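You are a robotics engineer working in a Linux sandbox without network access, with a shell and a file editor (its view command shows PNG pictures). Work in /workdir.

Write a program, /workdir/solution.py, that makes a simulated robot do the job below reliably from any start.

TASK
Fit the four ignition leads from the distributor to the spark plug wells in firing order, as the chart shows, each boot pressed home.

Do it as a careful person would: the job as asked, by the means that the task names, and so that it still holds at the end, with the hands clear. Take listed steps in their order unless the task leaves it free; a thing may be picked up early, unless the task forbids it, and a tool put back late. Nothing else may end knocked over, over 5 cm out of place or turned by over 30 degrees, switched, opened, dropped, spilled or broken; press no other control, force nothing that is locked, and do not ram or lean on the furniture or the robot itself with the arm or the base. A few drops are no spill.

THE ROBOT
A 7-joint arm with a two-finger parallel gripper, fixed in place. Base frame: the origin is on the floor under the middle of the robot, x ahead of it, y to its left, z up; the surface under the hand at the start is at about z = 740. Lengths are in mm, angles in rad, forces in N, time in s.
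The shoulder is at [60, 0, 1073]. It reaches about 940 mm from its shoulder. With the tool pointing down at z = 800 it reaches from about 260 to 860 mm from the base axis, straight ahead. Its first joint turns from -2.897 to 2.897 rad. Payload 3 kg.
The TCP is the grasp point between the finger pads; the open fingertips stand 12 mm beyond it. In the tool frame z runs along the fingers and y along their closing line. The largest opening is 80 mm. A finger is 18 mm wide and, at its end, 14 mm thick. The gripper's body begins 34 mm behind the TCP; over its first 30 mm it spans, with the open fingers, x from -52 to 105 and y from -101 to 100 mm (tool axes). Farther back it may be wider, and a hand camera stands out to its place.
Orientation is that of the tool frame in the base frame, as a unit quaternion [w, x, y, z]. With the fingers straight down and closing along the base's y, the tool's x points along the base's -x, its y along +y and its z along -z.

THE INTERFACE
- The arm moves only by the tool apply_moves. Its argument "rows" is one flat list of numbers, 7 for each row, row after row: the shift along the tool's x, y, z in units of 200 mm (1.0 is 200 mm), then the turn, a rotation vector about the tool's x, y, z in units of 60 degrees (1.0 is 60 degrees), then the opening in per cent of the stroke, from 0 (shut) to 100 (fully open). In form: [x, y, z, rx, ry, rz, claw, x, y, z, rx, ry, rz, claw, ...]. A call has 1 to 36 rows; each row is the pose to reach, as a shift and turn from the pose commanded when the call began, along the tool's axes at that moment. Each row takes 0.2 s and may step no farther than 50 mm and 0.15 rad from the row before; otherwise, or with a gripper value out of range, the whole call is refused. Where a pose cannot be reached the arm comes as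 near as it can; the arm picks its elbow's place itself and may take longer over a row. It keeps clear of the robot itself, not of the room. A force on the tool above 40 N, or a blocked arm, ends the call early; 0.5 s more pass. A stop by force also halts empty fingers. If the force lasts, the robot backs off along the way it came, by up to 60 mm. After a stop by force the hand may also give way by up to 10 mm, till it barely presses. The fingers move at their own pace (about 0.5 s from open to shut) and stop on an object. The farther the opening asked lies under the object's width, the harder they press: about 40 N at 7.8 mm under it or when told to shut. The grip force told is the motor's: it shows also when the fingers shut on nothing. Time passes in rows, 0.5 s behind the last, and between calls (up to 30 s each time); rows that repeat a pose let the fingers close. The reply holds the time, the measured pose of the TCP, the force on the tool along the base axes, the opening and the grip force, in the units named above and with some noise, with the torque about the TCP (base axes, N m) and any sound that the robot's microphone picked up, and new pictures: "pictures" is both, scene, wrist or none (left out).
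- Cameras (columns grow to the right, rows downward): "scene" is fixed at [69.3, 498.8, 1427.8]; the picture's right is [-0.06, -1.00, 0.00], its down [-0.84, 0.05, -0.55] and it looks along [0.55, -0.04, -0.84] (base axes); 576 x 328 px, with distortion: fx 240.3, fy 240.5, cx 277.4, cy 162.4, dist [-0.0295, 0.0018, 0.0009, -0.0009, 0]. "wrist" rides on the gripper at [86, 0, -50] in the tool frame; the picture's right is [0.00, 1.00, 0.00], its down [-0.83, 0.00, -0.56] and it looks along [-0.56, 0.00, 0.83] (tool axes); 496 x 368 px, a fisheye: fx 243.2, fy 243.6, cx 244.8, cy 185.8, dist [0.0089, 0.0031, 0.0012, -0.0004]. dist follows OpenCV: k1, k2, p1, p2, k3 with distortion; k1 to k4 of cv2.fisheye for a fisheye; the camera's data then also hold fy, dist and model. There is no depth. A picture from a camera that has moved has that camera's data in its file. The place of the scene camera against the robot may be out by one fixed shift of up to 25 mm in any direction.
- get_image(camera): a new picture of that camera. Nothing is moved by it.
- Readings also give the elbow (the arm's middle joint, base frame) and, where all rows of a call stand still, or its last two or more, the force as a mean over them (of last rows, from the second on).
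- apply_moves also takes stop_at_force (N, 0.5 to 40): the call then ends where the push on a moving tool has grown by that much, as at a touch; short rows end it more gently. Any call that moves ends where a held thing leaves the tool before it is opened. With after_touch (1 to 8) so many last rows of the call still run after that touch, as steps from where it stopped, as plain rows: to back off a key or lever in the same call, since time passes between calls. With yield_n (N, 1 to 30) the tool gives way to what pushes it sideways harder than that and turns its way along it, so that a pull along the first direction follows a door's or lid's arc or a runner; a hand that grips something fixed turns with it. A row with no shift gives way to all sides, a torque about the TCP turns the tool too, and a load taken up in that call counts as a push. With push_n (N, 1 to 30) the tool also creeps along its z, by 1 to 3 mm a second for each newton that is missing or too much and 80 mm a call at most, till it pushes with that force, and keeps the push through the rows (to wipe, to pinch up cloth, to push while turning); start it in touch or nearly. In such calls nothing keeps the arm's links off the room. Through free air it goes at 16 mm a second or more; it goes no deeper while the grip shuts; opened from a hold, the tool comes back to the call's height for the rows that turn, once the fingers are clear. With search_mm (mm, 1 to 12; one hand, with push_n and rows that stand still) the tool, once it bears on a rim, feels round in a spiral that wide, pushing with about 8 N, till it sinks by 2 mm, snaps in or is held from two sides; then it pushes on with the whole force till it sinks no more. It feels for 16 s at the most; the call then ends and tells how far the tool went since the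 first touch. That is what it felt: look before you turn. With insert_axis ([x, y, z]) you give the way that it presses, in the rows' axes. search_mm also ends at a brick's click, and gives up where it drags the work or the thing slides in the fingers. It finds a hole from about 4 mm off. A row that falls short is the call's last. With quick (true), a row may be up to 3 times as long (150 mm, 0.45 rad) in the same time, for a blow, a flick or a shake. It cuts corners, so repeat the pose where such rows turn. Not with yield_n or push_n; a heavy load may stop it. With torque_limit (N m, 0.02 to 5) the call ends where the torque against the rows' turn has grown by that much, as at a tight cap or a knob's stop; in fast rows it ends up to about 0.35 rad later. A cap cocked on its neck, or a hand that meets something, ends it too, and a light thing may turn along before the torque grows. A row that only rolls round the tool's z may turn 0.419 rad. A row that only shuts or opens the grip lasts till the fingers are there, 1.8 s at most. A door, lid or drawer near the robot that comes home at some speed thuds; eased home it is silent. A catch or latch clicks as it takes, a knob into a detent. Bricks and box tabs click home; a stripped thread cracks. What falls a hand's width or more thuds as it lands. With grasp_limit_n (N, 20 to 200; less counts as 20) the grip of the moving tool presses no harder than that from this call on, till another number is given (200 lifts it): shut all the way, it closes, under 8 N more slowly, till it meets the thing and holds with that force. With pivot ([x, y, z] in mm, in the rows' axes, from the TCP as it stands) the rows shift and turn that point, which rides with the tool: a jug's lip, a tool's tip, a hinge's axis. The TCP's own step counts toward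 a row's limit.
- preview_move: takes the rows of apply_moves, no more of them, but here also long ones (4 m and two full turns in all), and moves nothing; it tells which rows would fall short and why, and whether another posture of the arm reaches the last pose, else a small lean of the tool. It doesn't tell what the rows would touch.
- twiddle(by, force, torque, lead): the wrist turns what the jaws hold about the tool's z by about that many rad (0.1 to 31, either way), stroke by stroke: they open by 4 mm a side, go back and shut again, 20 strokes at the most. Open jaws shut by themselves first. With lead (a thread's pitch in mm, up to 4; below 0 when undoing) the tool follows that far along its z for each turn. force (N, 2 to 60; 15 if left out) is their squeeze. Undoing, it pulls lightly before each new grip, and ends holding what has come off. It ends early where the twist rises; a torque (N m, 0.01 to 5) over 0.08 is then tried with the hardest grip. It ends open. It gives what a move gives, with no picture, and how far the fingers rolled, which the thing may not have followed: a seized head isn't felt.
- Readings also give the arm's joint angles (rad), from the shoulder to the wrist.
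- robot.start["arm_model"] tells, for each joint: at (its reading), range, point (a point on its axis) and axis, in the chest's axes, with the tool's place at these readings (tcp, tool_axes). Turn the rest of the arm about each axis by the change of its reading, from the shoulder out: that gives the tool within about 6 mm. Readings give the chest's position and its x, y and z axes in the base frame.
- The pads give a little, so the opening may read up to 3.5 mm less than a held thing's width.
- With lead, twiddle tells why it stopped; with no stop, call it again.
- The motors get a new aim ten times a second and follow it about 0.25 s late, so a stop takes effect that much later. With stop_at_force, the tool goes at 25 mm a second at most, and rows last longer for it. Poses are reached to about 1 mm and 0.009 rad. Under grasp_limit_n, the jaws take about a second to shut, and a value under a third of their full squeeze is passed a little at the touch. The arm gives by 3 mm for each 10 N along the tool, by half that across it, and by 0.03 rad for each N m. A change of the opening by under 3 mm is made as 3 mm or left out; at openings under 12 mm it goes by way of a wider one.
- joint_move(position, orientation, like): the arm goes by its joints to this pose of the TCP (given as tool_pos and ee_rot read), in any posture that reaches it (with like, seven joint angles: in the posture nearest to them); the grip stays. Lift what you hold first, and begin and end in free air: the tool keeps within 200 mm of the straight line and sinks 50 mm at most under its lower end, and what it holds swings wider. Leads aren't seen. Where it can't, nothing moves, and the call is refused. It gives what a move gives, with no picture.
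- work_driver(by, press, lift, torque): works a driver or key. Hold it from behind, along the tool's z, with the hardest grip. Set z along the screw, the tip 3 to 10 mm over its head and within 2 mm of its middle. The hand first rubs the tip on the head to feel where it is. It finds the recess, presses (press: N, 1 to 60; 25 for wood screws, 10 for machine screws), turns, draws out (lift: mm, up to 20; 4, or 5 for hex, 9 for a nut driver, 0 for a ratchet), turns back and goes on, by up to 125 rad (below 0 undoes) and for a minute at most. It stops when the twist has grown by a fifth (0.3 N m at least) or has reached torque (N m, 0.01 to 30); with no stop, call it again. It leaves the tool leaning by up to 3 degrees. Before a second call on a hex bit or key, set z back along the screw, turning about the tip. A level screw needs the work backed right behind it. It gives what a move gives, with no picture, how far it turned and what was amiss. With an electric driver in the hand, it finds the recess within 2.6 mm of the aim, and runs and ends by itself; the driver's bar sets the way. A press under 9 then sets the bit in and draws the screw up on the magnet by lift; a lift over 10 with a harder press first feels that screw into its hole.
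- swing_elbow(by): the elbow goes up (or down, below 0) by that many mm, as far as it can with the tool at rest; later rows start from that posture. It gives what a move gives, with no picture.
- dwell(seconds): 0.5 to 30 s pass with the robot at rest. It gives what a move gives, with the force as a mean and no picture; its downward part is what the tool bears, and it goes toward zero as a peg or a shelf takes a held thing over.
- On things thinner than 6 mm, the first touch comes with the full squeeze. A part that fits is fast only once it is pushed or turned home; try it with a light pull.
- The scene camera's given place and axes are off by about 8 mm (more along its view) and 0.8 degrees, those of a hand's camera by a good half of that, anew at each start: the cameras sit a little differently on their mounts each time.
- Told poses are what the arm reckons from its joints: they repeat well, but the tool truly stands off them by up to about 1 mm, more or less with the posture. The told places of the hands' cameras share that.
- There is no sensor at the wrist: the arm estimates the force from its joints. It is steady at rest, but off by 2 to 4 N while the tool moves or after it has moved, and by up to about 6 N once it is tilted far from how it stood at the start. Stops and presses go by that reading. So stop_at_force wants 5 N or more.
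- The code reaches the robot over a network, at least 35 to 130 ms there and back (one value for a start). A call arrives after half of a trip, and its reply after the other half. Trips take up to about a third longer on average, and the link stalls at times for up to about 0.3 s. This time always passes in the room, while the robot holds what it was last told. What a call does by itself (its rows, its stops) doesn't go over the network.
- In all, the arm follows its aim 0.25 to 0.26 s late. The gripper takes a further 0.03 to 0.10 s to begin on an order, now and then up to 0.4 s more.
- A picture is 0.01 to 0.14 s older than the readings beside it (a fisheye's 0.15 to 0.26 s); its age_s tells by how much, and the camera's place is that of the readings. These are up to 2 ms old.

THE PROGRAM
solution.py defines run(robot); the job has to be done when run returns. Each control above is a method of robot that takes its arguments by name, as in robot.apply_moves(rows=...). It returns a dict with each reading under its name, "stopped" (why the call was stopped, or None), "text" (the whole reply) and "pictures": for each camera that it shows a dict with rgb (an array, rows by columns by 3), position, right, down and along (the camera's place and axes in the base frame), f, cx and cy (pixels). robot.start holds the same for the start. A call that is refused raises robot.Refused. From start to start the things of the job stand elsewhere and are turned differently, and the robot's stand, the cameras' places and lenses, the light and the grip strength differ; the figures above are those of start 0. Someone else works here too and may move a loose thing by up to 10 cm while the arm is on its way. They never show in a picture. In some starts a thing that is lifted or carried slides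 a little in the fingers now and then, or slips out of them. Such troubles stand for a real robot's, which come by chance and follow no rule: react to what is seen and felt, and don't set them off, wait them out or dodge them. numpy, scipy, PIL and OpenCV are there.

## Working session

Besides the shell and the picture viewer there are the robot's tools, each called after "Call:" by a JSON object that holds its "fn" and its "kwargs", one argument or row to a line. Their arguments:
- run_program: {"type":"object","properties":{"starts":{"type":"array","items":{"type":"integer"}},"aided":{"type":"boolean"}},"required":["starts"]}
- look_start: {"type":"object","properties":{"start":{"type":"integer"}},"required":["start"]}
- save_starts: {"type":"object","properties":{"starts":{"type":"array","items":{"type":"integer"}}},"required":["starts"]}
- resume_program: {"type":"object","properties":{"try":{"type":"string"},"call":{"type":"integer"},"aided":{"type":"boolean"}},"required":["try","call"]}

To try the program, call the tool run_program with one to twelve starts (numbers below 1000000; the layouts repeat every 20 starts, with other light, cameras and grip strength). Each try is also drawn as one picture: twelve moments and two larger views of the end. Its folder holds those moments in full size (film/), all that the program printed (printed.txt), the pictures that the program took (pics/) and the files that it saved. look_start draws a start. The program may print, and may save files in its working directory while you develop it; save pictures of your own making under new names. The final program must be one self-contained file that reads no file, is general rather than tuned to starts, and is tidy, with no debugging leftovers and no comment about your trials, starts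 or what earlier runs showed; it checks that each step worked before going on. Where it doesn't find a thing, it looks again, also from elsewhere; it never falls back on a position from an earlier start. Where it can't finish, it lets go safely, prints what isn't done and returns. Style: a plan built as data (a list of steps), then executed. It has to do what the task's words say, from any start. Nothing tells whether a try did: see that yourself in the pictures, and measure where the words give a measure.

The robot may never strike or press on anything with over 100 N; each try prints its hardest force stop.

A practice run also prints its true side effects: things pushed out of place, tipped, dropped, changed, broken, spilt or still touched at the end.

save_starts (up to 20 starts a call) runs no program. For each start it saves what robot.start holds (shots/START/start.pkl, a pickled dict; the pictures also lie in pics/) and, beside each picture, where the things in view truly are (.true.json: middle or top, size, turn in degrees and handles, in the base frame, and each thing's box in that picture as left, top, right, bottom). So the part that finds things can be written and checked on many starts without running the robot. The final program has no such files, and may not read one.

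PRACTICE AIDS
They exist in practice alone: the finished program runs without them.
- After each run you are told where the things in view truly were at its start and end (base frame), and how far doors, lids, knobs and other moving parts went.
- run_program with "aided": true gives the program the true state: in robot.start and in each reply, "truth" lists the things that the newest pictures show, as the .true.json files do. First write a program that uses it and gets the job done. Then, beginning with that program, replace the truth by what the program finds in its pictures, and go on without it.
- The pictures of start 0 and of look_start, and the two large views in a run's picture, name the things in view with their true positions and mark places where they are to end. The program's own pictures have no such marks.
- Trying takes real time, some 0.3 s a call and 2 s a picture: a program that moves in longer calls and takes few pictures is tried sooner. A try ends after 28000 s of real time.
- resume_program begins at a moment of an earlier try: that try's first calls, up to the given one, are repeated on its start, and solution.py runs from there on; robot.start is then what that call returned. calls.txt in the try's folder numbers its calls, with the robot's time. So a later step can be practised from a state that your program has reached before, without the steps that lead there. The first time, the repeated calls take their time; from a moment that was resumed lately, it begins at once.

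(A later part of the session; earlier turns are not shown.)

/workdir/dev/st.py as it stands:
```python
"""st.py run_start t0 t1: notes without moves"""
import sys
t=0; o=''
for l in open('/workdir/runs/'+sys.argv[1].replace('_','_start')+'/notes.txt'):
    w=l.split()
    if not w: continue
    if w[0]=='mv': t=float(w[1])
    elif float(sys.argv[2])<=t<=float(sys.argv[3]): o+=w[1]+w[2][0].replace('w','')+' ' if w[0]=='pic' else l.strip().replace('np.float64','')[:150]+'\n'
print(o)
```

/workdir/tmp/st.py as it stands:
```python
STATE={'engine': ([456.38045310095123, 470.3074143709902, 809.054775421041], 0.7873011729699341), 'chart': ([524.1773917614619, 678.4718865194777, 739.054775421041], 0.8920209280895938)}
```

```bash
cd /workdir && cat src/i_job.py dev/hooks.py dev/x_res.py build.py
```

```text
# ---------------------------------------------------------------- the job

ATTEMPTS = 12


class Job:
    def __init__(self, robot):
        self.arm, self.room = Arm(robot), Room()
        self.hand = Hand(self.arm, self.room)
        self.scout, self.planner = Scout(self.hand), self.hand.planner
        self.put_down = None  # how to be rid of what is held, should its step fail

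    def fetch(self, number):
        """Lift a loose lead by its plug boot in a hold for this well; one that lies badly is laid out first."""
        room, hand, planner = self.room, self.hand, self.planner
        self.put_down = hand.lay_down
        for choosy in (True, True, False):
            views = self.scout.survey_table()
            holds = {lead: {} if choosy and not lead.is_relaxed else planner.well_holds(number, lead) for lead in room.loose}
            choices = [(lead, move) for lead in room.loose for move in planner.liftings(lead, holds[lead])[:1]]
            note("  choices", [(round(move.cost), round(room.burial(lead))) for lead, move in choices])  # DEV
            if not choices:
                raise Trouble("no lead can be taken")
            lead, move = min(choices, key=lambda choice: choice[1].cost + room.burial(choice[0]) - 45 * choice[0].huddling)
            self.scout.study(lead, move.path[0][0], views)
            move = hand.take(planner.liftings(lead, holds[lead]), loose=True)
            room.loose.remove(lead)
            hand.carry(move.path[1:])
            place, axes = move.path[0]
            if move.held in holds[lead]:
                hand.hoist()
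                return lead, axes @ hand_side(move.held.axis)
            self.arm.photo("scene"); note_hang(self.arm)  # DEV
            hand.lay_down(sweep=50 * np.sign((lead.line.mean(0) - place) @ axes[:, 1]) * (move.held.kind is CABLE))
        raise Trouble("no lead comes to lie well")

    def bring_lead(self, number):
        """Put a loose lead's plug boot into its well, with the other boot standing on the cover beside it."""
        hand, seat = self.hand, self.room.seats[number, PLUG]
        lead, up = self.fetch(number)
        move = hand.begin(self.planner.deliveries(number, [hand.held], lead, up))
        note("  landing", self.room.engine.local(move.landing))  # DEV
        hand.carry(move.path[:-1])
        hand.find_mouth(seat)
        self.room.fitted[number] = Lead({PIN: Boot(PIN, move.landing + PIN.tip_length * UP, -UP)}, None)
        self.finish(number, PLUG, move)

    def move_free_end(self, number, kind):
        """Take the free boot of a lead whose other boot is seated, and put it into its seat."""
        hand, lead, seat = self.hand, self.room.fitted[number], self.room.seats[number, kind]
        boot, anchor = lead.boots.get(kind), lead.boots[other_kind(kind)]
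        moves = self.planner.transfers(lead, boot, seat, anchor) if boot and lead.grasps[kind] < 4 else []
        if not moves or moves[0].cost > (200 if boot.tip[2] > self.room.engine.origin[2] - 5 else 80):
            return self.take_out(number, anchor)
        lead.grasps[kind] += 1
        move = hand.take(moves)
        self.put_down = partial(hand.put_back, move)
        hand.carry(move.path[1:-1])
        self.arm.photo("scene")  # DEV
        hand.find_mouth(seat)
        self.finish(number, kind, move)

    def take_out(self, number, anchor):
        """Pull a lead whose free end can't be got at out of its seat, and lay it out on the table anew."""
        hand = self.hand
        self.put_down = None
        place, axes = hand.take(self.planner.pickups(self.room.fitted[number], anchor, standing_holds(anchor.kind))).path[0]
        self.arm.travel([(place + (anchor.kind.tip_length + 5) * UP, axes)], step=3)
        del self.room.fitted[number]
        self.put_down = hand.lay_down
        hand.lay_down()

    def press_again(self, number):
        """Press those boots of a lead that stand in their seats but are not home."""
        room, lead = self.room, self.room.fitted[number]
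        for kind, boot in lead.boots.items():
            if room.is_entered(number, kind) and not room.is_home(number, kind):
                lead.grasps[kind] += 1
                self.finish(number, kind, self.hand.take(self.planner.pressings(lead, boot, room.seats[number, kind])))

    def finish(self, number, kind, move):
        """Press the held boot, which has entered its seat, home and let it go."""
        lead, seat = self.room.fitted[number], self.room.seats[number, kind]
        self.put_down = None
        if not self.room.is_entered(number, kind):
            lead.line = arch(seat, lead.boots[other_kind(kind)])
        lead.boots[kind] = seat.raised(HOME_WITHIN)
        if self.hand.press_home(seat, move.held):
            lead.boots[kind] = seat
            self.room.missed.clear()
        self.hand.let_go()

    def seat_boot(self, number, kind):
        """See to it that one boot of the lead with this number is home."""
        room = self.room
        if number in room.fitted or self.arm.heard["pop"] > self.scout.pops:
            self.scout.watch_leads()
        if number not in room.fitted:
            self.bring_lead(number)
        elif room.is_entered(number, kind) or not room.is_home(number, other_kind(kind)):
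            self.press_again(number)
        else:
            self.move_free_end(number, kind)
        if not room.is_home(number, kind):
            raise Trouble("the boot is not home yet")

    def check_boots(self):
        self.scout.watch_leads()
        for key in self.room.seats:
            if not self.room.is_home(*key):
                self.seat_boot(*key)
                raise Trouble("a boot had come loose")

    def stand_clear(self):
        kinematics = self.arm.kinematics
        bearing = azimuth_of(self.room.engine.origin - kinematics.shoulder)
        pose = at_height(kinematics.shoulder + 380 * level(bearing), self.room.table + HIGH + 60), lean(bearing, 0)
        self.hand.reach(pose, kinematics.postures(*stacked([[pose]]))[0][0])

    def recover(self):
        """Put down what is held and get the fingers clear."""
        for _ in range(3):
            with suppress(Trouble, self.arm.robot.Refused):
                if self.arm.holding and self.put_down:
                    self.put_down()
                break
        with suppress(Trouble, self.arm.robot.Refused):
            if self.hand.engaged:
                self.hand.let_go()

    def attempt(self, step):
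        """Carry out a step, again and a little differently where it goes wrong; True if it worked."""
        for count in range(ATTEMPTS):
            self.hand.repeating = count > 0
            TAG[0] = step.goal; note("STEP", step.goal, count, self.arm.reading["t"])  # DEV
            try:
                step.action(*step.arguments)
                return True
            except (Trouble, self.arm.robot.Refused) as trouble:
                print(f"{step.goal}: {trouble}")
                note("  TROUBLE", trouble); self.arm.photo(); self.arm.photo("scene")  # DEV
                self.recover()
        return False


@dataclass
class Step:
    goal: str
    action: Callable
    arguments: tuple = ()


def make_plan(job):
    plan = [Step("find the engine", job.scout.find_engine),
            Step("measure the wells and towers", job.scout.measure_engine),
            Step("read the chart", job.scout.read_wiring)]
    for number, ordinal in enumerate(("first", "second", "third", "fourth")):
        plan += [Step(f"seat the {ordinal} lead's {kind.name}", job.seat_boot, (number, kind)) for kind in (PLUG, PIN)]
    return plan + [Step("check all boots", job.check_boots), Step("stand clear", job.stand_clear)]


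def run(robot):
    job = Job(robot)
    plan = make_plan(job)
    for index, step in enumerate(plan):
        if not job.attempt(step):
            print("Not done:", "; ".join(left.goal for left in plan[index:]))
            return
    print("All four leads are fitted.")
import pickle, time
LOG=[]; TAG=['']
def fmt(x):
    if isinstance(x,np.ndarray): return np.array2string(x,precision=2 if np.abs(x).max(initial=0)<10 else 1,suppress_small=True,max_line_width=250)
    if isinstance(x,(float,np.floating)): return f'{x:.2f}'
    return str(x)
OFFLINE=__name__=='lib'
def note(*a):
    s=' '.join(fmt(x) for x in a)
    if OFFLINE: print(s)
    else: open('notes.txt','a').write(s+'\n')
def note_move(arm,path):
    r=arm.reading
    note('   mv',r['t'],path[-1][0],'err',arm.pose[0]-path[-1][0],'F',arm.force.round(1),'w',arm.width,'q',np.array(r['joint angles']),(r['stopped'] or '')[:90],'HEARD '+str(r.get('heard')) if 'heard' in r['text'] else '')
def note_picture(arm,camera,picture,reply):
    d=dict(picture); d['rgb']=cv2.imencode('.png',np.asarray(d['rgb']))[1]
    note('   pic',len(LOG),camera,TAG[0])
    LOG.append(reply.get('truth'))
    pickle.dump(dict(picture=d,camera=camera,pose=arm.pose,width=arm.width,mount=arm.mount.copy(),truth=reply.get('truth'),tag=TAG[0],t=arm.reading['t']),open('pics.pkl','ab'))
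def read_log(folder):
    f=open(folder+'/pics.pkl','rb'); out=[]
    while True:
        try: d=pickle.load(f)
        except EOFError: return out
        d['picture']['rgb']=cv2.imdecode(d['picture']['rgb'],1)
        v=View(d['picture'],d['pose'],hand_outline(d['pose'],d['width'])).remount(np.append(d['mount'],0)[:7]) if d['camera']=='wrist' else View(d['picture'])
        v.tag=d['tag']; v.t=d['t']; v.truth=d.get('truth'); out.append(v)

def note_truth(tag,boot):
    T=[t for x in LOG[-1:] if x for t in x if ('spark' if boot.kind is PLUG else 'distributor') in t['name']]
    c=boot.at(-3 if boot.kind is PLUG else -9.5)
    if T:
        t=min(T,key=lambda t:norm(c-t['centre'])); note('  truth',tag,'est-true',c-t['centre'],'tilt',np.arccos(-boot.axis[2])/DEG,t.get('tilt'),'yaw',t.get('yaw'))
def note_state(job,tag):
    pickle.dump(dict(tag=tag,n=len(LOG),engine=(job.room.engine.origin,job.room.engine.azimuth),chart=(job.room.chart.origin,job.room.chart.azimuth),mount=job.arm.mount,
        leads=[({k.name:(b.shoulder,b.axis) for k,b in l.boots.items()},l.line) for l in job.room.leads]),open('state.pkl','ab'))
def describe(job,p):
    x=job.arm.kinematics.polar(p[0][None],p[1][None])[0]
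    return f"{job.room.engine.local(p[0]).round().astype(int).tolist()} h{wrap(x[0]+x[3]-job.room.engine.azimuth)/DEG:.0f} t{(x[4:6]/DEG).round().astype(int).tolist()}"
def note_plan(job,move):
    note("  move cost",move.cost,"alpha",round(np.arctan2(move.held.axis[0],move.held.axis[2])/DEG),move.held.shoulder,describe(job,move.path[0]),'->',describe(job,move.path[-1]),'q',move.joints)
def note_hang(arm):
    T=[t for x in LOG[-1:] if x for t in x if 'distributor' in t['name']]
    if T:
        t=min(T,key=lambda t:norm(arm.pose[0]-t['centre'])); y=unit(arm.pose[1][:,1]*[1,1,0])
        note('  hang ahead/left/up',(t['centre']-arm.pose[0])@np.array([np.cross(y,UP),y,UP]).T,'tilt',t.get('tilt'))
def dev_bias(planner,held,sweep): return 0
def dev_carry(job,move): note("  landing",job.room.engine.local(move.landing))
def restored(robot, state, n_fitted):
    robot.start["pictures"]=robot.get_image(camera="scene")["pictures"]
    job=Job(robot); room=job.room
    room.place(Frame(np.array(state['engine'][0]),state['engine'][1]),Frame(np.array(state['chart'][0]),state['chart'][1]))
    room.sockets=room.engine.world(np.concatenate([WELLS,TOWERS]))
    return job
def run(robot):
    job=restored(robot,STATE,2)
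    job.arm.opening=0
    job.hand.held=held_boot(PIN,50*DEG,7.3)
    job.hand.let_go()
    job.arm.photo('scene')
"""python build.py [dev|final] [extra files...]: joins src/ into solution.py (or lib.py for offline use)"""
import sys,glob,re
mode=sys.argv[1]; extra=sys.argv[2:]
text=''.join(open(f).read() for f in sorted(glob.glob('/workdir/src/*.py')))
if mode=='final':
    text=''.join(l for l in text.splitlines(True) if not l.rstrip().endswith('# DEV'))
else:
    text+='\n'+open('/workdir/dev/hooks.py').read()+''.join('\n'+open(f).read() for f in extra)
open('/workdir/lib.py' if mode=='lib' else '/workdir/solution.py','w').write(text.rstrip()+'\n')
```

```bash
cd /workdir && python dev/s.py 024 67 60 77 69 | cut -c1-260; cat dev/rp.py; cat dev/sub.py
```

```text
== 67 All four leads are fitted. refu refu refu refu 
1P@64 c39a90 c10a90 c39a90 c6a90 c9a40 c10a40 helderr3 d11 p-0 | 1D@375 f freeerr46 c1a50 POP c22a50 !boot is not home yet | 1D.1@470 c60a90 ready0.32 !something is in fingers' way | 1D.2@540 c7a40 c10a40 d12 p-0 !boot is not home yet | 1D.3@674 f c8a50 d1 p-0
2P@765 c18a-70 ready0.59 c12a-70 helderr4 d11 p14 p6 p-1 | 2D@899 f c14a40 d6 p0 
3P@998 c39a90 c8a90 c5a40 c5a40 d4 p8 p-2 | 3D@1211 f c43a50 d1 p0 
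4P@1315 c85a90 c5a90 c4a45 c12a45 d2 p-1 | 4D@1497 f c35a40 POP c14a40 !boot is not home yet | 4D.1@1617 c109a110 c18a110 THUD !no loose lead is in sight | 4D.2@1770 c58a-125 c16a-125 c40a110 c9a110 c54a-125 c20a-125 !no lead comes to lie well | 4D.3@2066 c99a
== 60 All four leads are fitted. 
1P@31 c40a110 !arm fell short THUD prev prev prev prev prev prev prev prev prev prev prev prev prev | 1P.1@88 c84a90 c9a90 c6a40 c15a40 d4 p0 | 1D@322 f c3a50 d2 p1 
2P@418 c4a45 c6a45 d1 p-0 | 2D@528 f c5a50 d4 p0 
3P@628 c4a40 c3a40 d4 p-0 | 3D@737 f c17a50 d4 p-0 
4P@854 studyerr4 c39a90 c1a90 c39a90 c1a90 c12a-70 c147a-70 helderr3 d6 p21 p21 p16 p13 p13 !boot is not home yet | 4P.1@1162 f f freeerr53 c68a30 p-0 | 4D@1266 f c43a-60 d1 p1 | check @1375 | stand @1391
== 77 All four leads are fitted. 
1P@31 c7a40 c9a40 d2 p-0 | 1D@134 f c2a50 d2 p2 prev 
2P@224 c4a40 c6a40 d4 p-0 | 2D@343 f c4a50 d1 p1 prev 
3P@433 c84a110 !fingers did not close on cable alone | 3P.1@504 c104a90 !fingers did not close on cable alone | 3P.2@574 c99a-90 !fingers did not close on cable alone | 3P.3@643 c102a-70 c12a-70 THUD c4a45 c3a45 d4 p-0 | 3D@849 f c17a50 d1 p1 prev prev prev 
4P@955 c15a-70 c14a-70 d1 p-1 | 4D@1067 f c13a50 d4 p-0 | check @1171 | stand @1187
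== 69 All four leads are fitted. 
1P@31 c39a90 c20a90 c4a45 c22a45 d1 p1 | 1D@227 f c4a50 d4 p-0 
2P@320 c4a45 c6a44 d5 p-0 | 2D@429 f c6a50 d4 p-0 
3P@528 c9a40 c11a40 d2 p0 | 3D@630 f c32a50 d5 p-0 
4P@754 c39a90 c5a90 c4a45 c24a45 d14 p-0 p-3 p2 p2 | 4D@1034 f c58a-60 helderr6 d8 p7 p-8 p-1 | check @1182 | stand @1196
"""replay: a Job with the room as it was at the last state before picture n"""
import sys; sys.path.insert(0,'/workdir')
from lib import *
import lib
class R:
    Refused=RuntimeError
def states(name):
    f=open('/workdir/runs/'+name.replace('_','_start')+'/state.pkl','rb'); out=[]
    while True:
        try: out.append(pickle.load(f))
        except EOFError: return out
def job_of(name,S):
    r=R(); r.start=pickle.load(open(f"/workdir/shots/{int(name.split('_')[1])%20}/start.pkl",'rb'))
    job=Job(r); room=job.room
    room.place(Frame(*S['engine']),Frame(*S['chart'])); room.sockets=room.engine.world(np.concatenate([WELLS,TOWERS]))
    for n,t in enumerate(FITTING_ORDER):
        room.seats[n,PLUG]=Boot(PLUG,room.sockets[(1,3,4,2)[t]-1],-UP); room.seats[n,PIN]=Boot(PIN,room.sockets[4+t],-UP)
    for B,line in S['leads']:
        lead=Lead({k:Boot(k,*B[k.name]) for nm in B for k in(PLUG,PIN) if k.name==nm},line); num=None
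        for k,b in list(lead.boots.items()):
            for n in range(4):
                if norm(room.seats[n,k].shoulder-b.shoulder)<2.5: lead.boots[k]=room.seats[n,k]; num=n
        if num is None: room.loose.append(lead)
        else: room.fitted[num]=lead
    return job
if __name__=='__main__':
    import glob
    lib.note=lambda *a:None
    for d in sorted(x for r in sys.argv[1:] for x in glob.glob(f'/workdir/runs/{r}_start*')):
        name=d.split('/')[-1].replace('_start','_')
        for S in states(name):
            if S['tag']!='watch': continue
            job=job_of(name,S); room=job.room
            for n,lead in room.fitted.items():
                for k in (PLUG,PIN):
                    if room.is_home(n,k): continue
                    b=lead.boots.get(k)
                    if b is None: print(name,S['n'],n,k.name,'unseen'); continue
                    if b.tip[2]>room.engine.origin[2]-5 and b.axis[2]<-0.8: continue
                    M=job.planner.transfers(lead,b,room.seats[n,k],lead.boots[other_kind(k)])
                    print(name,S['n'],n,k.name[:4],room.engine.local(b.tip).round(),(b.axis@room.engine.axes).round(1),[(round(m.cost),round(np.arctan2(m.held.axis[0],m.held.axis[2])/DEG)) for m in M[:1]],flush=True)
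def sub(p,*pairs):
    s=open('/workdir/'+p).read()
    for a,b in pairs:
        assert s.count(a)==1,(p,a,s.count(a))
        s=s.replace(a,b)
    open('/workdir/'+p,'w').write(s)
def cut(f,a,b,new):
    f='/workdir/'+f; s=open(f).read(); i=s.index(a); j=s.index(b,i) if b else len(s); open(f,'w').write(s[:i]+new+s[j:])
```

```bash
cd /workdir && python dev/s.py 024 67 | fold -w 250; python dev/st.py 024_67 370 680 | cut -c1-220
```

```text
== 67 All four leads are fitted. refu refu refu refu 
1P@64 c39a90 c10a90 c39a90 c6a90 c9a40 c10a40 helderr3 d11 p-0 | 1D@375 f freeerr46 c1a50 POP c22a50 !boot is not home yet | 1D.1@470 c60a90 ready0.32 !something is in fingers' way | 1D.2@540 c7a40 c10a40 d12 p-0 !boot is not home yet | 1D.3@674 f c8
a50 d1 p-0 
2P@765 c18a-70 ready0.59 c12a-70 helderr4 d11 p14 p6 p-1 | 2D@899 f c14a40 d6 p0 
3P@998 c39a90 c8a90 c5a40 c5a40 d4 p8 p-2 | 3D@1211 f c43a50 d1 p0 
4P@1315 c85a90 c5a90 c4a45 c12a45 d2 p-1 | 4D@1497 f c35a40 POP c14a40 !boot is not home yet | 4D.1@1617 c109a110 c18a110 THUD !no loose lead is in sight | 4D.2@1770 c58a-125 c16a-125 c40a110 c9a110 c54a-125 c20a-125 !no lead comes to lie well | 4D.3
@2066 c99a-125 c15a-125 c42a-140 c14a-140 studyerr3 c42a-140 c17a-140 !no lead comes to lie well | 4D.4@2380 c70a-140 ready-0.28 !distributor boot is no longer where it was THUD | 4D.5@2439 studyerr3 c42a-125 c8a-125 studyerr4 c42a-140 c12a-140 study
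err3 c40a-110 ready-0.15 !plug boot is no longer where it was | 4D.6@2696 c43a-110 ready-0.36 !plug boot is no longer where it was | 4D.7@2757 c42a-125 ready0.34 !something is in fingers' way | 4D.8@2827 c88a70 c15a70 refu c75a-90 c2a-90 c45a90 c13a9
0 !no lead comes to lie well | 4D.9@3127 c45a-110 c3a-110 c45a90 c2a90 c45a-70 c61a-70 d2 p-0 !boot is not home yet | 4D.10@3410 f f c20a40 d4 p-0 | check @3544 | stand @3560
STEP seat the first lead's distributor boot 0 375.90
41 42 43 44 45 46 found distributor boot [  1.9  65.8 -57.9] [ 0.39 -0.27 -0.88] 0.75
found distributor boot [-35.3  48.6 -11.6] [-0.5  -0.3  -0.81] 0.66
found distributor boot [ 2.1 50.3 -5.6] [ 0.44 -0.38 -0.81] 0.59
found distributor boot [-45.7  54.1 -39.4] [-0.74 -0.68  0.05] 0.56
free [(0.32), (0.45), (0.36), (0.18)] [-43.  37. -24.] False
truth free est-true [-32.    7.2  32. ] tilt 41.97 23 yaw 104.00
options 0 999 0 999
move cost 1.00 alpha 50 [13.3  0.  13.7] [42, -2, 19] h37 t[0, -50] -> [42, -2, 305] h37 t[0, 0] q [-0.05 -0.5   0.71  2.33  0.34  1.22 -0.96]
47 move cost 22.07 alpha 50 [13.6  0.  13.9] [203, -114, 490] h-24 t[0, 0] -> [283, 68, -58] h-24 t[0, 40] q [ 0.38 -0.51 -0.    1.99  0.    1.66 -0.  ]
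TROUBLE the boot is not home yet
48 49s STEP seat the first lead's distributor boot 1 470.70
50 51 52 53 54 55 56 57 58 found plug boot [-403.8   27.7  -64. ] [ 0.   -0.99 -0.17] 0.82
found distributor boot [-354.6   34.3  -58.9] [ 0.14 -0.99  0.09] 0.82
found plug boot [276.7  64.2 -64.4] [-0.14 -0.98 -0.15] 0.81
found plug boot [351.7 -44.4 -66.4] [-0.25 -0.96 -0.08] 0.78
found distributor boot [397.3 -58.7 -68.9] [-0.2  -0.97 -0.13] 0.75
found plug boot [ 210.  -144.6  -62.4] [ 0.38 -0.93  0.02] 0.74
found distributor boot [268.9  97.9 -65.2] [-0.37 -0.9  -0.23] 0.72
found distributor boot [ 252.  -124.1  -66. ] [ 0.41 -0.91 -0.09] 0.70
pairs [(47, (0.2)), (167, (0.01)), (43, (0.21)), (183, (-0.11)), (46, (0.29)), (153, (-0.22)), (139, (-0.1)), (229, (-0.0)), (273, (-0.0)), (45, (0.38
loose ['pd-1', 'pd-1', 'pd-1', 'pd1']
choices [(39, 0), (7, 0), (32, 0), (57, -51)]
59 60 truth study est-true [-0.66  0.66 -1.28] tilt 90.00 85 yaw -49.00
move cost 60.37 alpha 90 [19.   0.   7.3] [281, 76, -53] h-9 t[-8, 0] -> [281, 76, 305] h-9 t[0, 0] q [ 0.31  0.53  0.05  2.04  0.18  0.61 -0.42]
61 ready 0.32
62 TROUBLE something is in the fingers' way
63 64s STEP seat the first lead's distributor boot 2 540.90
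65 66 67 68 69 found plug boot [277.1  62.4 -64.2] [-0.12 -0.98 -0.16] 0.90
found distributor boot [-357.    34.8  -66.9] [ 0.05 -0.99 -0.13] 0.87
found plug boot [351.3 -48.  -65.4] [-0.24 -0.96 -0.11] 0.85
found distributor boot [268.4  95.4 -66.9] [-0.38 -0.89 -0.24] 0.85
found plug boot [-401.9   29.9  -60.9] [ 0.08 -1.    0.03] 0.84
found plug boot [ 209.8 -144.3  -60.2] [ 0.38 -0.92  0.08] 0.84
found distributor boot [393.  -60.3 -60.4] [-0.33 -0.94  0.06] 0.83
found distributor boot [ 252.1 -124.1  -65.9] [ 0.42 -0.9  -0.15] 0.81
pairs [(40, (0.14)), (167, (0.02)), (184, (-0.09)), (165, (-0.14)), (44, (0.23)), (144, (-0.01)), (47, (0.22)), (267, (-0.01)), (230, (0.01)), (46, (0
loose ['pd-1', 'pd-1', 'pd-1', 'pd1']
choices [(39, 0), (7, 0), (33, 0), (82, -43)]
70 71 truth study est-true [-0.91  0.64 -0.28] tilt 90.00 90 yaw -61.00
move cost 6.80 alpha 40 [ 6.6  0.  19.2] [355, -30, -53] h-16 t[0, 50] -> [355, -30, 305] h-16 t[0, 0] q [ 0.28  0.92 -0.02  1.36 -0.18  1.71 -0.19]
72 ready 0.83
73 move cost 9.79 alpha 40 [ 6.2  0.  19.4] [53, -83, 490] h157 t[0, 0] -> [44, 7, 19] h157 t[0, -40] q [ 0.79 -0.51 -0.    1.99  0.    1.66 -2.75]
landing [-12.  16.   0.]
74 truth held est-true [-2.63 -0.77  0.08] tilt 0.16 6 yaw 100.00
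try [-0.28  0.55  0.66]
try [ 1.34 -0.44  0.45]
try [-3.06  9.91  0.89]
try [-4.12 -0.89  1.34]
try [3.99 0.62 0.68]
try [1.23 1.73 0.85]
try [-7.32 -0.06  1.45]
try [ 3.38 -0.99  1.06]
try [-1.26 -0.94  1.33]
try [2.19 0.96 0.91]
try [-2.22  1.35  0.94]
try [ 7.1   0.15 -7.07]
wall True [-0.14  0.5   0.01] [0.18 0.7  0.7 ]
press [-0.13  0.21 -0.23] 2 [-1.3 -0.2  0.5]
TROUBLE the boot is not home yet
75 76s STEP seat the first lead's distributor boot 3 674.60
```

```bash
cd /workdir && python build.py lib && timeout 550 python dev/rp.py 024 020
```

```text
020_43 106 3 dist [  4. -12.  49.] [ 0.7 -0.7 -0.3] [(74, 60)]
020_43 115 3 dist [ 2. -8. 48.] [ 0.7 -0.7 -0.3] [(111, 60)]
020_48 76 2 dist [-117.   44.    2.] [-0.9  0.2 -0.3] [(189, -75)]
020_49 66 1 dist [103.  -1.  -0.] [-0.4 -0.5 -0.8] [(72, -50)]
020_49 75 1 dist [97. -4.  4.] [-0.6 -0.6 -0.6] [(192, -40)]
020_57 159 3 distributor boot unseen
020_57 217 2 plug boot unseen
020_57 227 2 plug boot unseen
020_57 310 2 dist [-17. -45. -21.] [ 0.9  0.4 -0.2] []
020_57 316 2 dist [-16. -45. -18.] [ 0.9  0.4 -0.1] []
020_57 361 2 dist [-27.  40.  -2.] [ 0.7  0.7 -0.3] [(490, -75)]
020_57 369 2 dist [-28.  43.   5.] [ 0.7  0.7 -0.1] [(499, -75)]
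020_57 418 2 dist [-25.  33.  11.] [ 0.8  0.6 -0. ] [(446, -75)]
020_57 424 2 dist [-26.  41.  10.] [0.7 0.7 0. ] [(515, 40)]
024_60 138 3 dist [-86. -66. -61.] [-0.2  0.  -1. ] [(43, -60)]
024_67 47 0 dist [-43.  37. -24.] [-0.5 -0.5 -0.7] []
024_67 159 3 dist [ 32. -57.  -6.] [ 0.3 -0.6 -0.7] [(83, -75)]
024_67 382 3 dist [-38. -80. -41.] [-0.2 -0.6 -0.8] [(19, 40)]
```

```bash
cd /workdir && cat dev/t40.py dev/v1.py dev/v3.py; python dev/st.py 024_67 1490 1620 | cut -c1-220; grep -n "t=\|" runs/024_start67/calls.txt | sed -n '1,3p'
```

```text
import sys; sys.path.insert(0,'/workdir'); sys.path.insert(0,'/workdir/dev')
from rp import *
import tools
lib.note=lambda *a:None
ims=[]
for name,n in (('024_67',47),('020_57',159),('019_29',40),('019_31',71)):
    S=[s for s in states(name) if s['n']==n][0]; job=job_of(name,S); room=job.room
    V=read_log('/workdir/runs/'+name.replace('_','_start'))[:n]; views=[]
    for v in V[::-1]:
        if v.tool is None or v.tag!=V[-1].tag or len(views)>=12: break
        views.append(v)
    sight=Sight(views,room.engine)
    for num,lead in room.fitted.items():
        if room.is_home(num,PIN): continue
        line=sight.trace(lead.boots[PLUG])
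        print(name,len(views),(sight.vote('ridge',line)[-14:]).round(1),'\n',(sight.vote('ridge',lead.line)[-14:]).round(1), room.engine.local(line[-1]).round())
        T=[t for v in views for t in v.truth or [] if 'distrib' in t['name']]; t=min(T,key=lambda t:norm(line[-1]-t['centre'])); print('  true',room.engine.local(np.array(t['centre'])).round(),t['tilt'])
        for v in (views[0],views[1],views[-2]):
            im=np.clip(np.asarray(v.picture['rgb']),0,255).astype(np.uint8).copy()
            for L,c in ((lead.line,(255,0,255)),(line,(255,255,0))):
                for p in v.project(L): cv2.circle(im,tuple(np.round(p).astype(int).tolist()),1,c,-1)
            ims.append(im)
tools.save('v.png',tools.tile(ims,3))
import sys; sys.path.insert(0,'/workdir')
from lib import *
import tools
ims=[]
for a in sys.argv[1:]:
    if '_' in a: V=read_log('runs/'+a.replace('_','_start')); name=a
    else:
        im=np.asarray(V[int(a)].picture['rgb']).copy()
        im=(255*(im/255.)**0.75).astype(np.uint8)
        im=cv2.resize(im,(496,368),interpolation=cv2.INTER_CUBIC); cv2.putText(im,f'{name}:{a}',(3,14),0,0.5,(255,255,0)); ims.append(im)
tools.save('v.png',tools.tile(ims,3))
"""v3.py run pics...: like v1 but scene pictures are cropped round the engine"""
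import sys; sys.path.insert(0,'/workdir')
from lib import *
import tools
ims=[]
for a in sys.argv[1:]:
    if '_' in a:
        d='runs/'+a.replace('_','_start'); V=read_log(d); name=a; E=pickle.load(open(d+'/state.pkl','rb'))['engine']
    else:
        v=V[int(a)]; im=np.asarray(v.picture['rgb']).copy()
        im=(255*(im/255.)**0.75).astype(np.uint8)
        if im.shape[1]>500:
            p=v.picture; dd=np.array(E[0])+[0,0,110]+60*level(E[1])*0-p['position']; z=dd@p['along']; c=np.array([p['cx']+p['f']*(dd@p['right'])/z,p['cy']+p['f']*(dd@p['down'])/z])
            s=2.6; im=cv2.warpAffine(im,np.array([[s,0,248-s*c[0]],[0,s,200-s*c[1]]]),(496,368),flags=cv2.INTER_CUBIC)
        cv2.putText(im,f'{name}:{a}',(3,14),0,0.5,(255,255,0)); ims.append(im)
tools.save('v.png',tools.tile(ims,3))
STEP seat the fourth lead's distributor boot 0 1497.40
153 154 155 156 157 158 found distributor boot [ 27.  -49.7   4.7] [ 0.27 -0.65 -0.71] 0.73
free [(0.74)] [ 32. -57.  -6.] True
truth free est-true [ 0.37  0.19 -0.88] tilt 43.02 42 yaw -25.00
options 136 50.63 443 0.00
move cost 34.58 alpha 40 [ 6.6  0.  19.2] [-40, -7, 19] h7 t[0, -40] -> [-40, -7, 305] h7 t[0, 0] q [-0.89  0.82  2.13  2.3  -0.68  1.41  0.64]
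159 move cost 13.83 alpha 40 [ 7.2  0.  19.3] [-193, -172, 490] h40 t[0, 0] -> [-287, -60, -53] h40 t[0, 50] q [ 1.49 -0.51 -0.    1.99  0.    1.66 -0.  ]
TROUBLE the boot is not home yet
160 161s STEP seat the fourth lead's distributor boot 1 1617.90

1:1 0.1 s get_image
2:2 0.3 s get_image
3:3 4.0 s joint_move
```

```bash
cd /workdir && cat dev/fe.py; echo -----; cat dev/ts.py; echo ----; python dev/st.py 020_57 0 9999 | grep -n "STEP\|free\|TROUBLE" | cut -c1-200 | sed -n '1,60p'
```

```text
"""fe.py runs: the free end search on logged views"""
import os; os.environ['OMP_NUM_THREADS']=os.environ['OPENBLAS_NUM_THREADS']='1'
from common import *
quiet()
def events(name):
    V,S,E=get(name); d='/workdir/runs/'+name.replace('_','_start'); L=open(d+'/notes.txt').read().split('\n'); pics=[]; first=True
    for l in L:
        w=l.split()
        if not w: continue
        if w[0]=='STEP': pics=[]; first=True
        if w[0]=='pic': pics.append(int(w[1]))
        if w[0]=='free' and first:
            first=False; s=[s for s in S if s['n']>pics[-1] and s['tag']=='watch']
            if s: yield [V[i] for i in pics],s[0],E,pics
def one(name):
    o=[]
    for views,s,E,pics in events(name):
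        boots=[Boot(PLUG if 'plug' in k else PIN,*b) for B,_ in s['leads'][:4] for k,b in B.items()]
        seated=[b for b in boots if b.axis[2]==-1]
        T={tuple(t['centre']):t for v in views for t in v.truth or [] if 'distributor' in t['name']}
        T=[np.array(c) for c in T if min(norm(E.local(np.array(c))-TOWERS-[0,0,10]))>6 and abs(E.local(np.array(c))[0])<175 and c[2]>755]
        if not T: continue
        sight=Sight([v.without([b.corners() for b in seated]) for v in views],E); places=T[-1]+lattice(*[span(-30,30,6)]*3)
        B=sight.boots_among(places,[PIN])
        b=min(B,key=lambda b:norm(b.at(-9.5)-T[-1]),default=None)
        if b: e,t=truth_of(views,b); o.append(f"{pics[-1]}: {(e@E.axes).round().astype(int).tolist()} t{np.arccos(-b.axis[2])/DEG:.0f}/{t.get('tilt')} s{sight.search(PIN,b.row[None])[0][1]:.2f}".replace(', ',','))
        else: o.append(f'{pics[-1]}: none')
    return name+' '+' | '.join(o)
if __name__=='__main__':
    from multiprocessing import Pool
    with Pool(2) as p:
        for r in p.imap(one,[d.split('/')[-1].replace('start','') for a in sys.argv[1:] for d in sorted(glob.glob(f'/workdir/runs/{a}*'))]): print(r,flush=True)
-----
"""ts.py runs: table surveys on logged views against the truth"""
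import os; os.environ['OMP_NUM_THREADS']=os.environ['OPENBLAS_NUM_THREADS']='1'
from common import *
quiet()
def events(name):
    V,S,E=get(name); d='/workdir/runs/'+name.replace('_','_start'); L=open(d+'/notes.txt').read().split('\n'); pics=[]
    for l in L:
        w=l.split()
        if not w: continue
        if w[0] in('STEP','move'): pics=[]
        if w[0]=='pic' and w[2]=='wrist': pics.append(int(w[1]))
        if w[0]=='loose':
            s=[s for s in S if s['n']>pics[-1] and s['tag']=='loose'][0]
            yield [V[i] for i in pics],s,E,pics,''.join(w[1:]).replace("'",'')
def one(name):
    o=[]
    for k,(views,s,E,pics,was) in enumerate(events(name)):
        if k>9: break
        boots=[Boot(PLUG if 'plug' in k else PIN,*b) for B,_ in s['leads'][:4] for k,b in B.items()]
        seated=[b for b in boots if b.axis[2]==-1]
        T=[]
        for v in views:
            for t in v.truth or []:
                if 'boot' in t['name'] and all(norm(np.array(t['centre'])-x['centre'])>4 for x in T) and all(norm(b.shoulder-t['centre'])>14 for b in seated): T.append(t)
        room=Room(); room.place(E)
        places=E.world(lattice(span(-680,680,5),span(-330,330,5),[-60])); places=places[room.engine_distance(places)>0]
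        if len(views)>5:
            p=E.world(lattice(span(-300,300,6),span(-180,240,6),span(-62,82,6))); places=np.concatenate([places,p[room.engine_distance(p)>4]])
        leads=Sight([v.without([b.corners() for b in seated]) for v in views],E).leads_among(places)
        errs=[norm(truth_of(views,b)[0]) for l in leads for b in l.boots.values()]
        now=','.join(''.join(k.name[0] for k in l.boots) for l in leads)
        bad=len(errs)!=len(T) or max(errs,default=0)>5 or any(len(l.boots)<2 for l in leads)
        o.append(f"{pics[-1]}:{was}>{now} T{len(T)} e{max(errs,default=0):.0f}" if bad else '.')
    return name+' '+' '.join(o)
if __name__=='__main__':
    from multiprocessing import Pool
    with Pool(2) as p:
        for r in p.imap(one,[d.split('/')[-1].replace('start','') for a in sys.argv[1:] for d in sorted(glob.glob(f'/workdir/runs/{a}*'))]): print(r,flush=True)
----
1:STEP find the engine 0 0.00
3:STEP measure the wells and towers 0 2.60
6:STEP read the chart 0 27.60
9:STEP seat the first lead's plug boot 0 31.00
32:STEP seat the first lead's distributor boot 0 136.20
34:free [(0.66)] [-8. 27. -0.] True
35:truth free est-true [ 1.16  0.29 -2.02] tilt 7.50 7 yaw 100.00
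41:STEP seat the second lead's plug boot 0 219.00
60:STEP seat the second lead's distributor boot 0 323.50
62:free [(0.63)] [80. 23.  0.] True
63:truth free est-true [ 0.66 -0.24 -1.39] tilt 5.89 5 yaw 111.00
74:STEP seat the third lead's plug boot 0 426.20
93:STEP seat the third lead's distributor boot 0 542.70
95:free [(0.74)] [-69.  -7.   2.] True
96:truth free est-true [ 0.33 -0.3  -0.13] tilt 6.03 6 yaw -53.00
102:STEP seat the fourth lead's plug boot 0 642.20
130:TROUBLE no lead comes to lie well
131:95 96s STEP seat the fourth lead's plug boot 1 879.00
148:TROUBLE the plug boot is no longer where it was
149:114 115s STEP seat the fourth lead's plug boot 2 1017.00
184:STEP seat the fourth lead's distributor boot 0 1237.20
187:free [(0.7), (0.11)] [-77.  -7.   1.] True
188:truth free est-true [ 0.03  0.64 -0.56] tilt 1.38 2 yaw 134.00
195:TROUBLE the boot is not home yet
196:145 146s STEP seat the fourth lead's distributor boot 1 1352.00
198:free []
200:free [(0.07)]
202:free [(0.11)]
205:TROUBLE the boot is not home yet
206:160 161s STEP seat the fourth lead's distributor boot 2 1497.30
249:TROUBLE the boot is not home yet
250:196 197s STEP seat the fourth lead's distributor boot 3 1796.90
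253:free [(0.63), (0.07)] [-80.  -4.   3.] True
254:truth free est-true [-0.01  0.05  0.27] tilt 26.99 27 yaw 105.00
261:STEP check all boots 0 1898.60
276:free [(0.03), (0.24), (0.17), (0.03), (0.07), (0.08)] [  5. 118.  13.] False
280:free [(0.2), (0.0), (0.18)] [ -1. 114.  18.] False
281:213 214 free []
285:free [(0.05), (0.22), (0.16)] [  5. 116.  13.] False
287:free [(-0.06)]
290:free [(-0.35), (0.07)]
292:227 TROUBLE the arm was stopped: stopped in row 14: the force on the tool passed its limit at 47 N (the readings are from after the stop); the commanded p
294:STEP check all boots 1 2086.60
332:TROUBLE no lead comes to lie well
333:264 265s STEP check all boots 2 2385.60
370:TROUBLE a boot had come loose
371:300 301s STEP check all boots 3 2673.00
374:free [(0.31), (0.26)] [-17. -44. -20.] True
378:free [(0.17), (0.1), (0.14)] [-17. -45. -21.] True
379:truth free est-true [ 1.79  2.67 -1.1 ] tilt 79.83 79 yaw 61.00
382:free [(0.38), (0.33)] [-16. -45. -18.] True
383:truth free est-true [1.74 2.13 0.33] tilt 83.60 79 yaw 61.00
387:TROUBLE the boot is not home yet
388:317 318s STEP check all boots 4 2824.60
433:TROUBLE a boot had come loose
434:353 354s STEP check all boots 5 3097.30
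436:free [(0.14)] [-27.  40.  -2.] True
437:truth free est-true [-1.8  -0.73 -3.89] tilt 73.38 90 yaw 96.00
439:free [(0.12)]
441:free [(0.16)] [-28.  43.   5.] True
```

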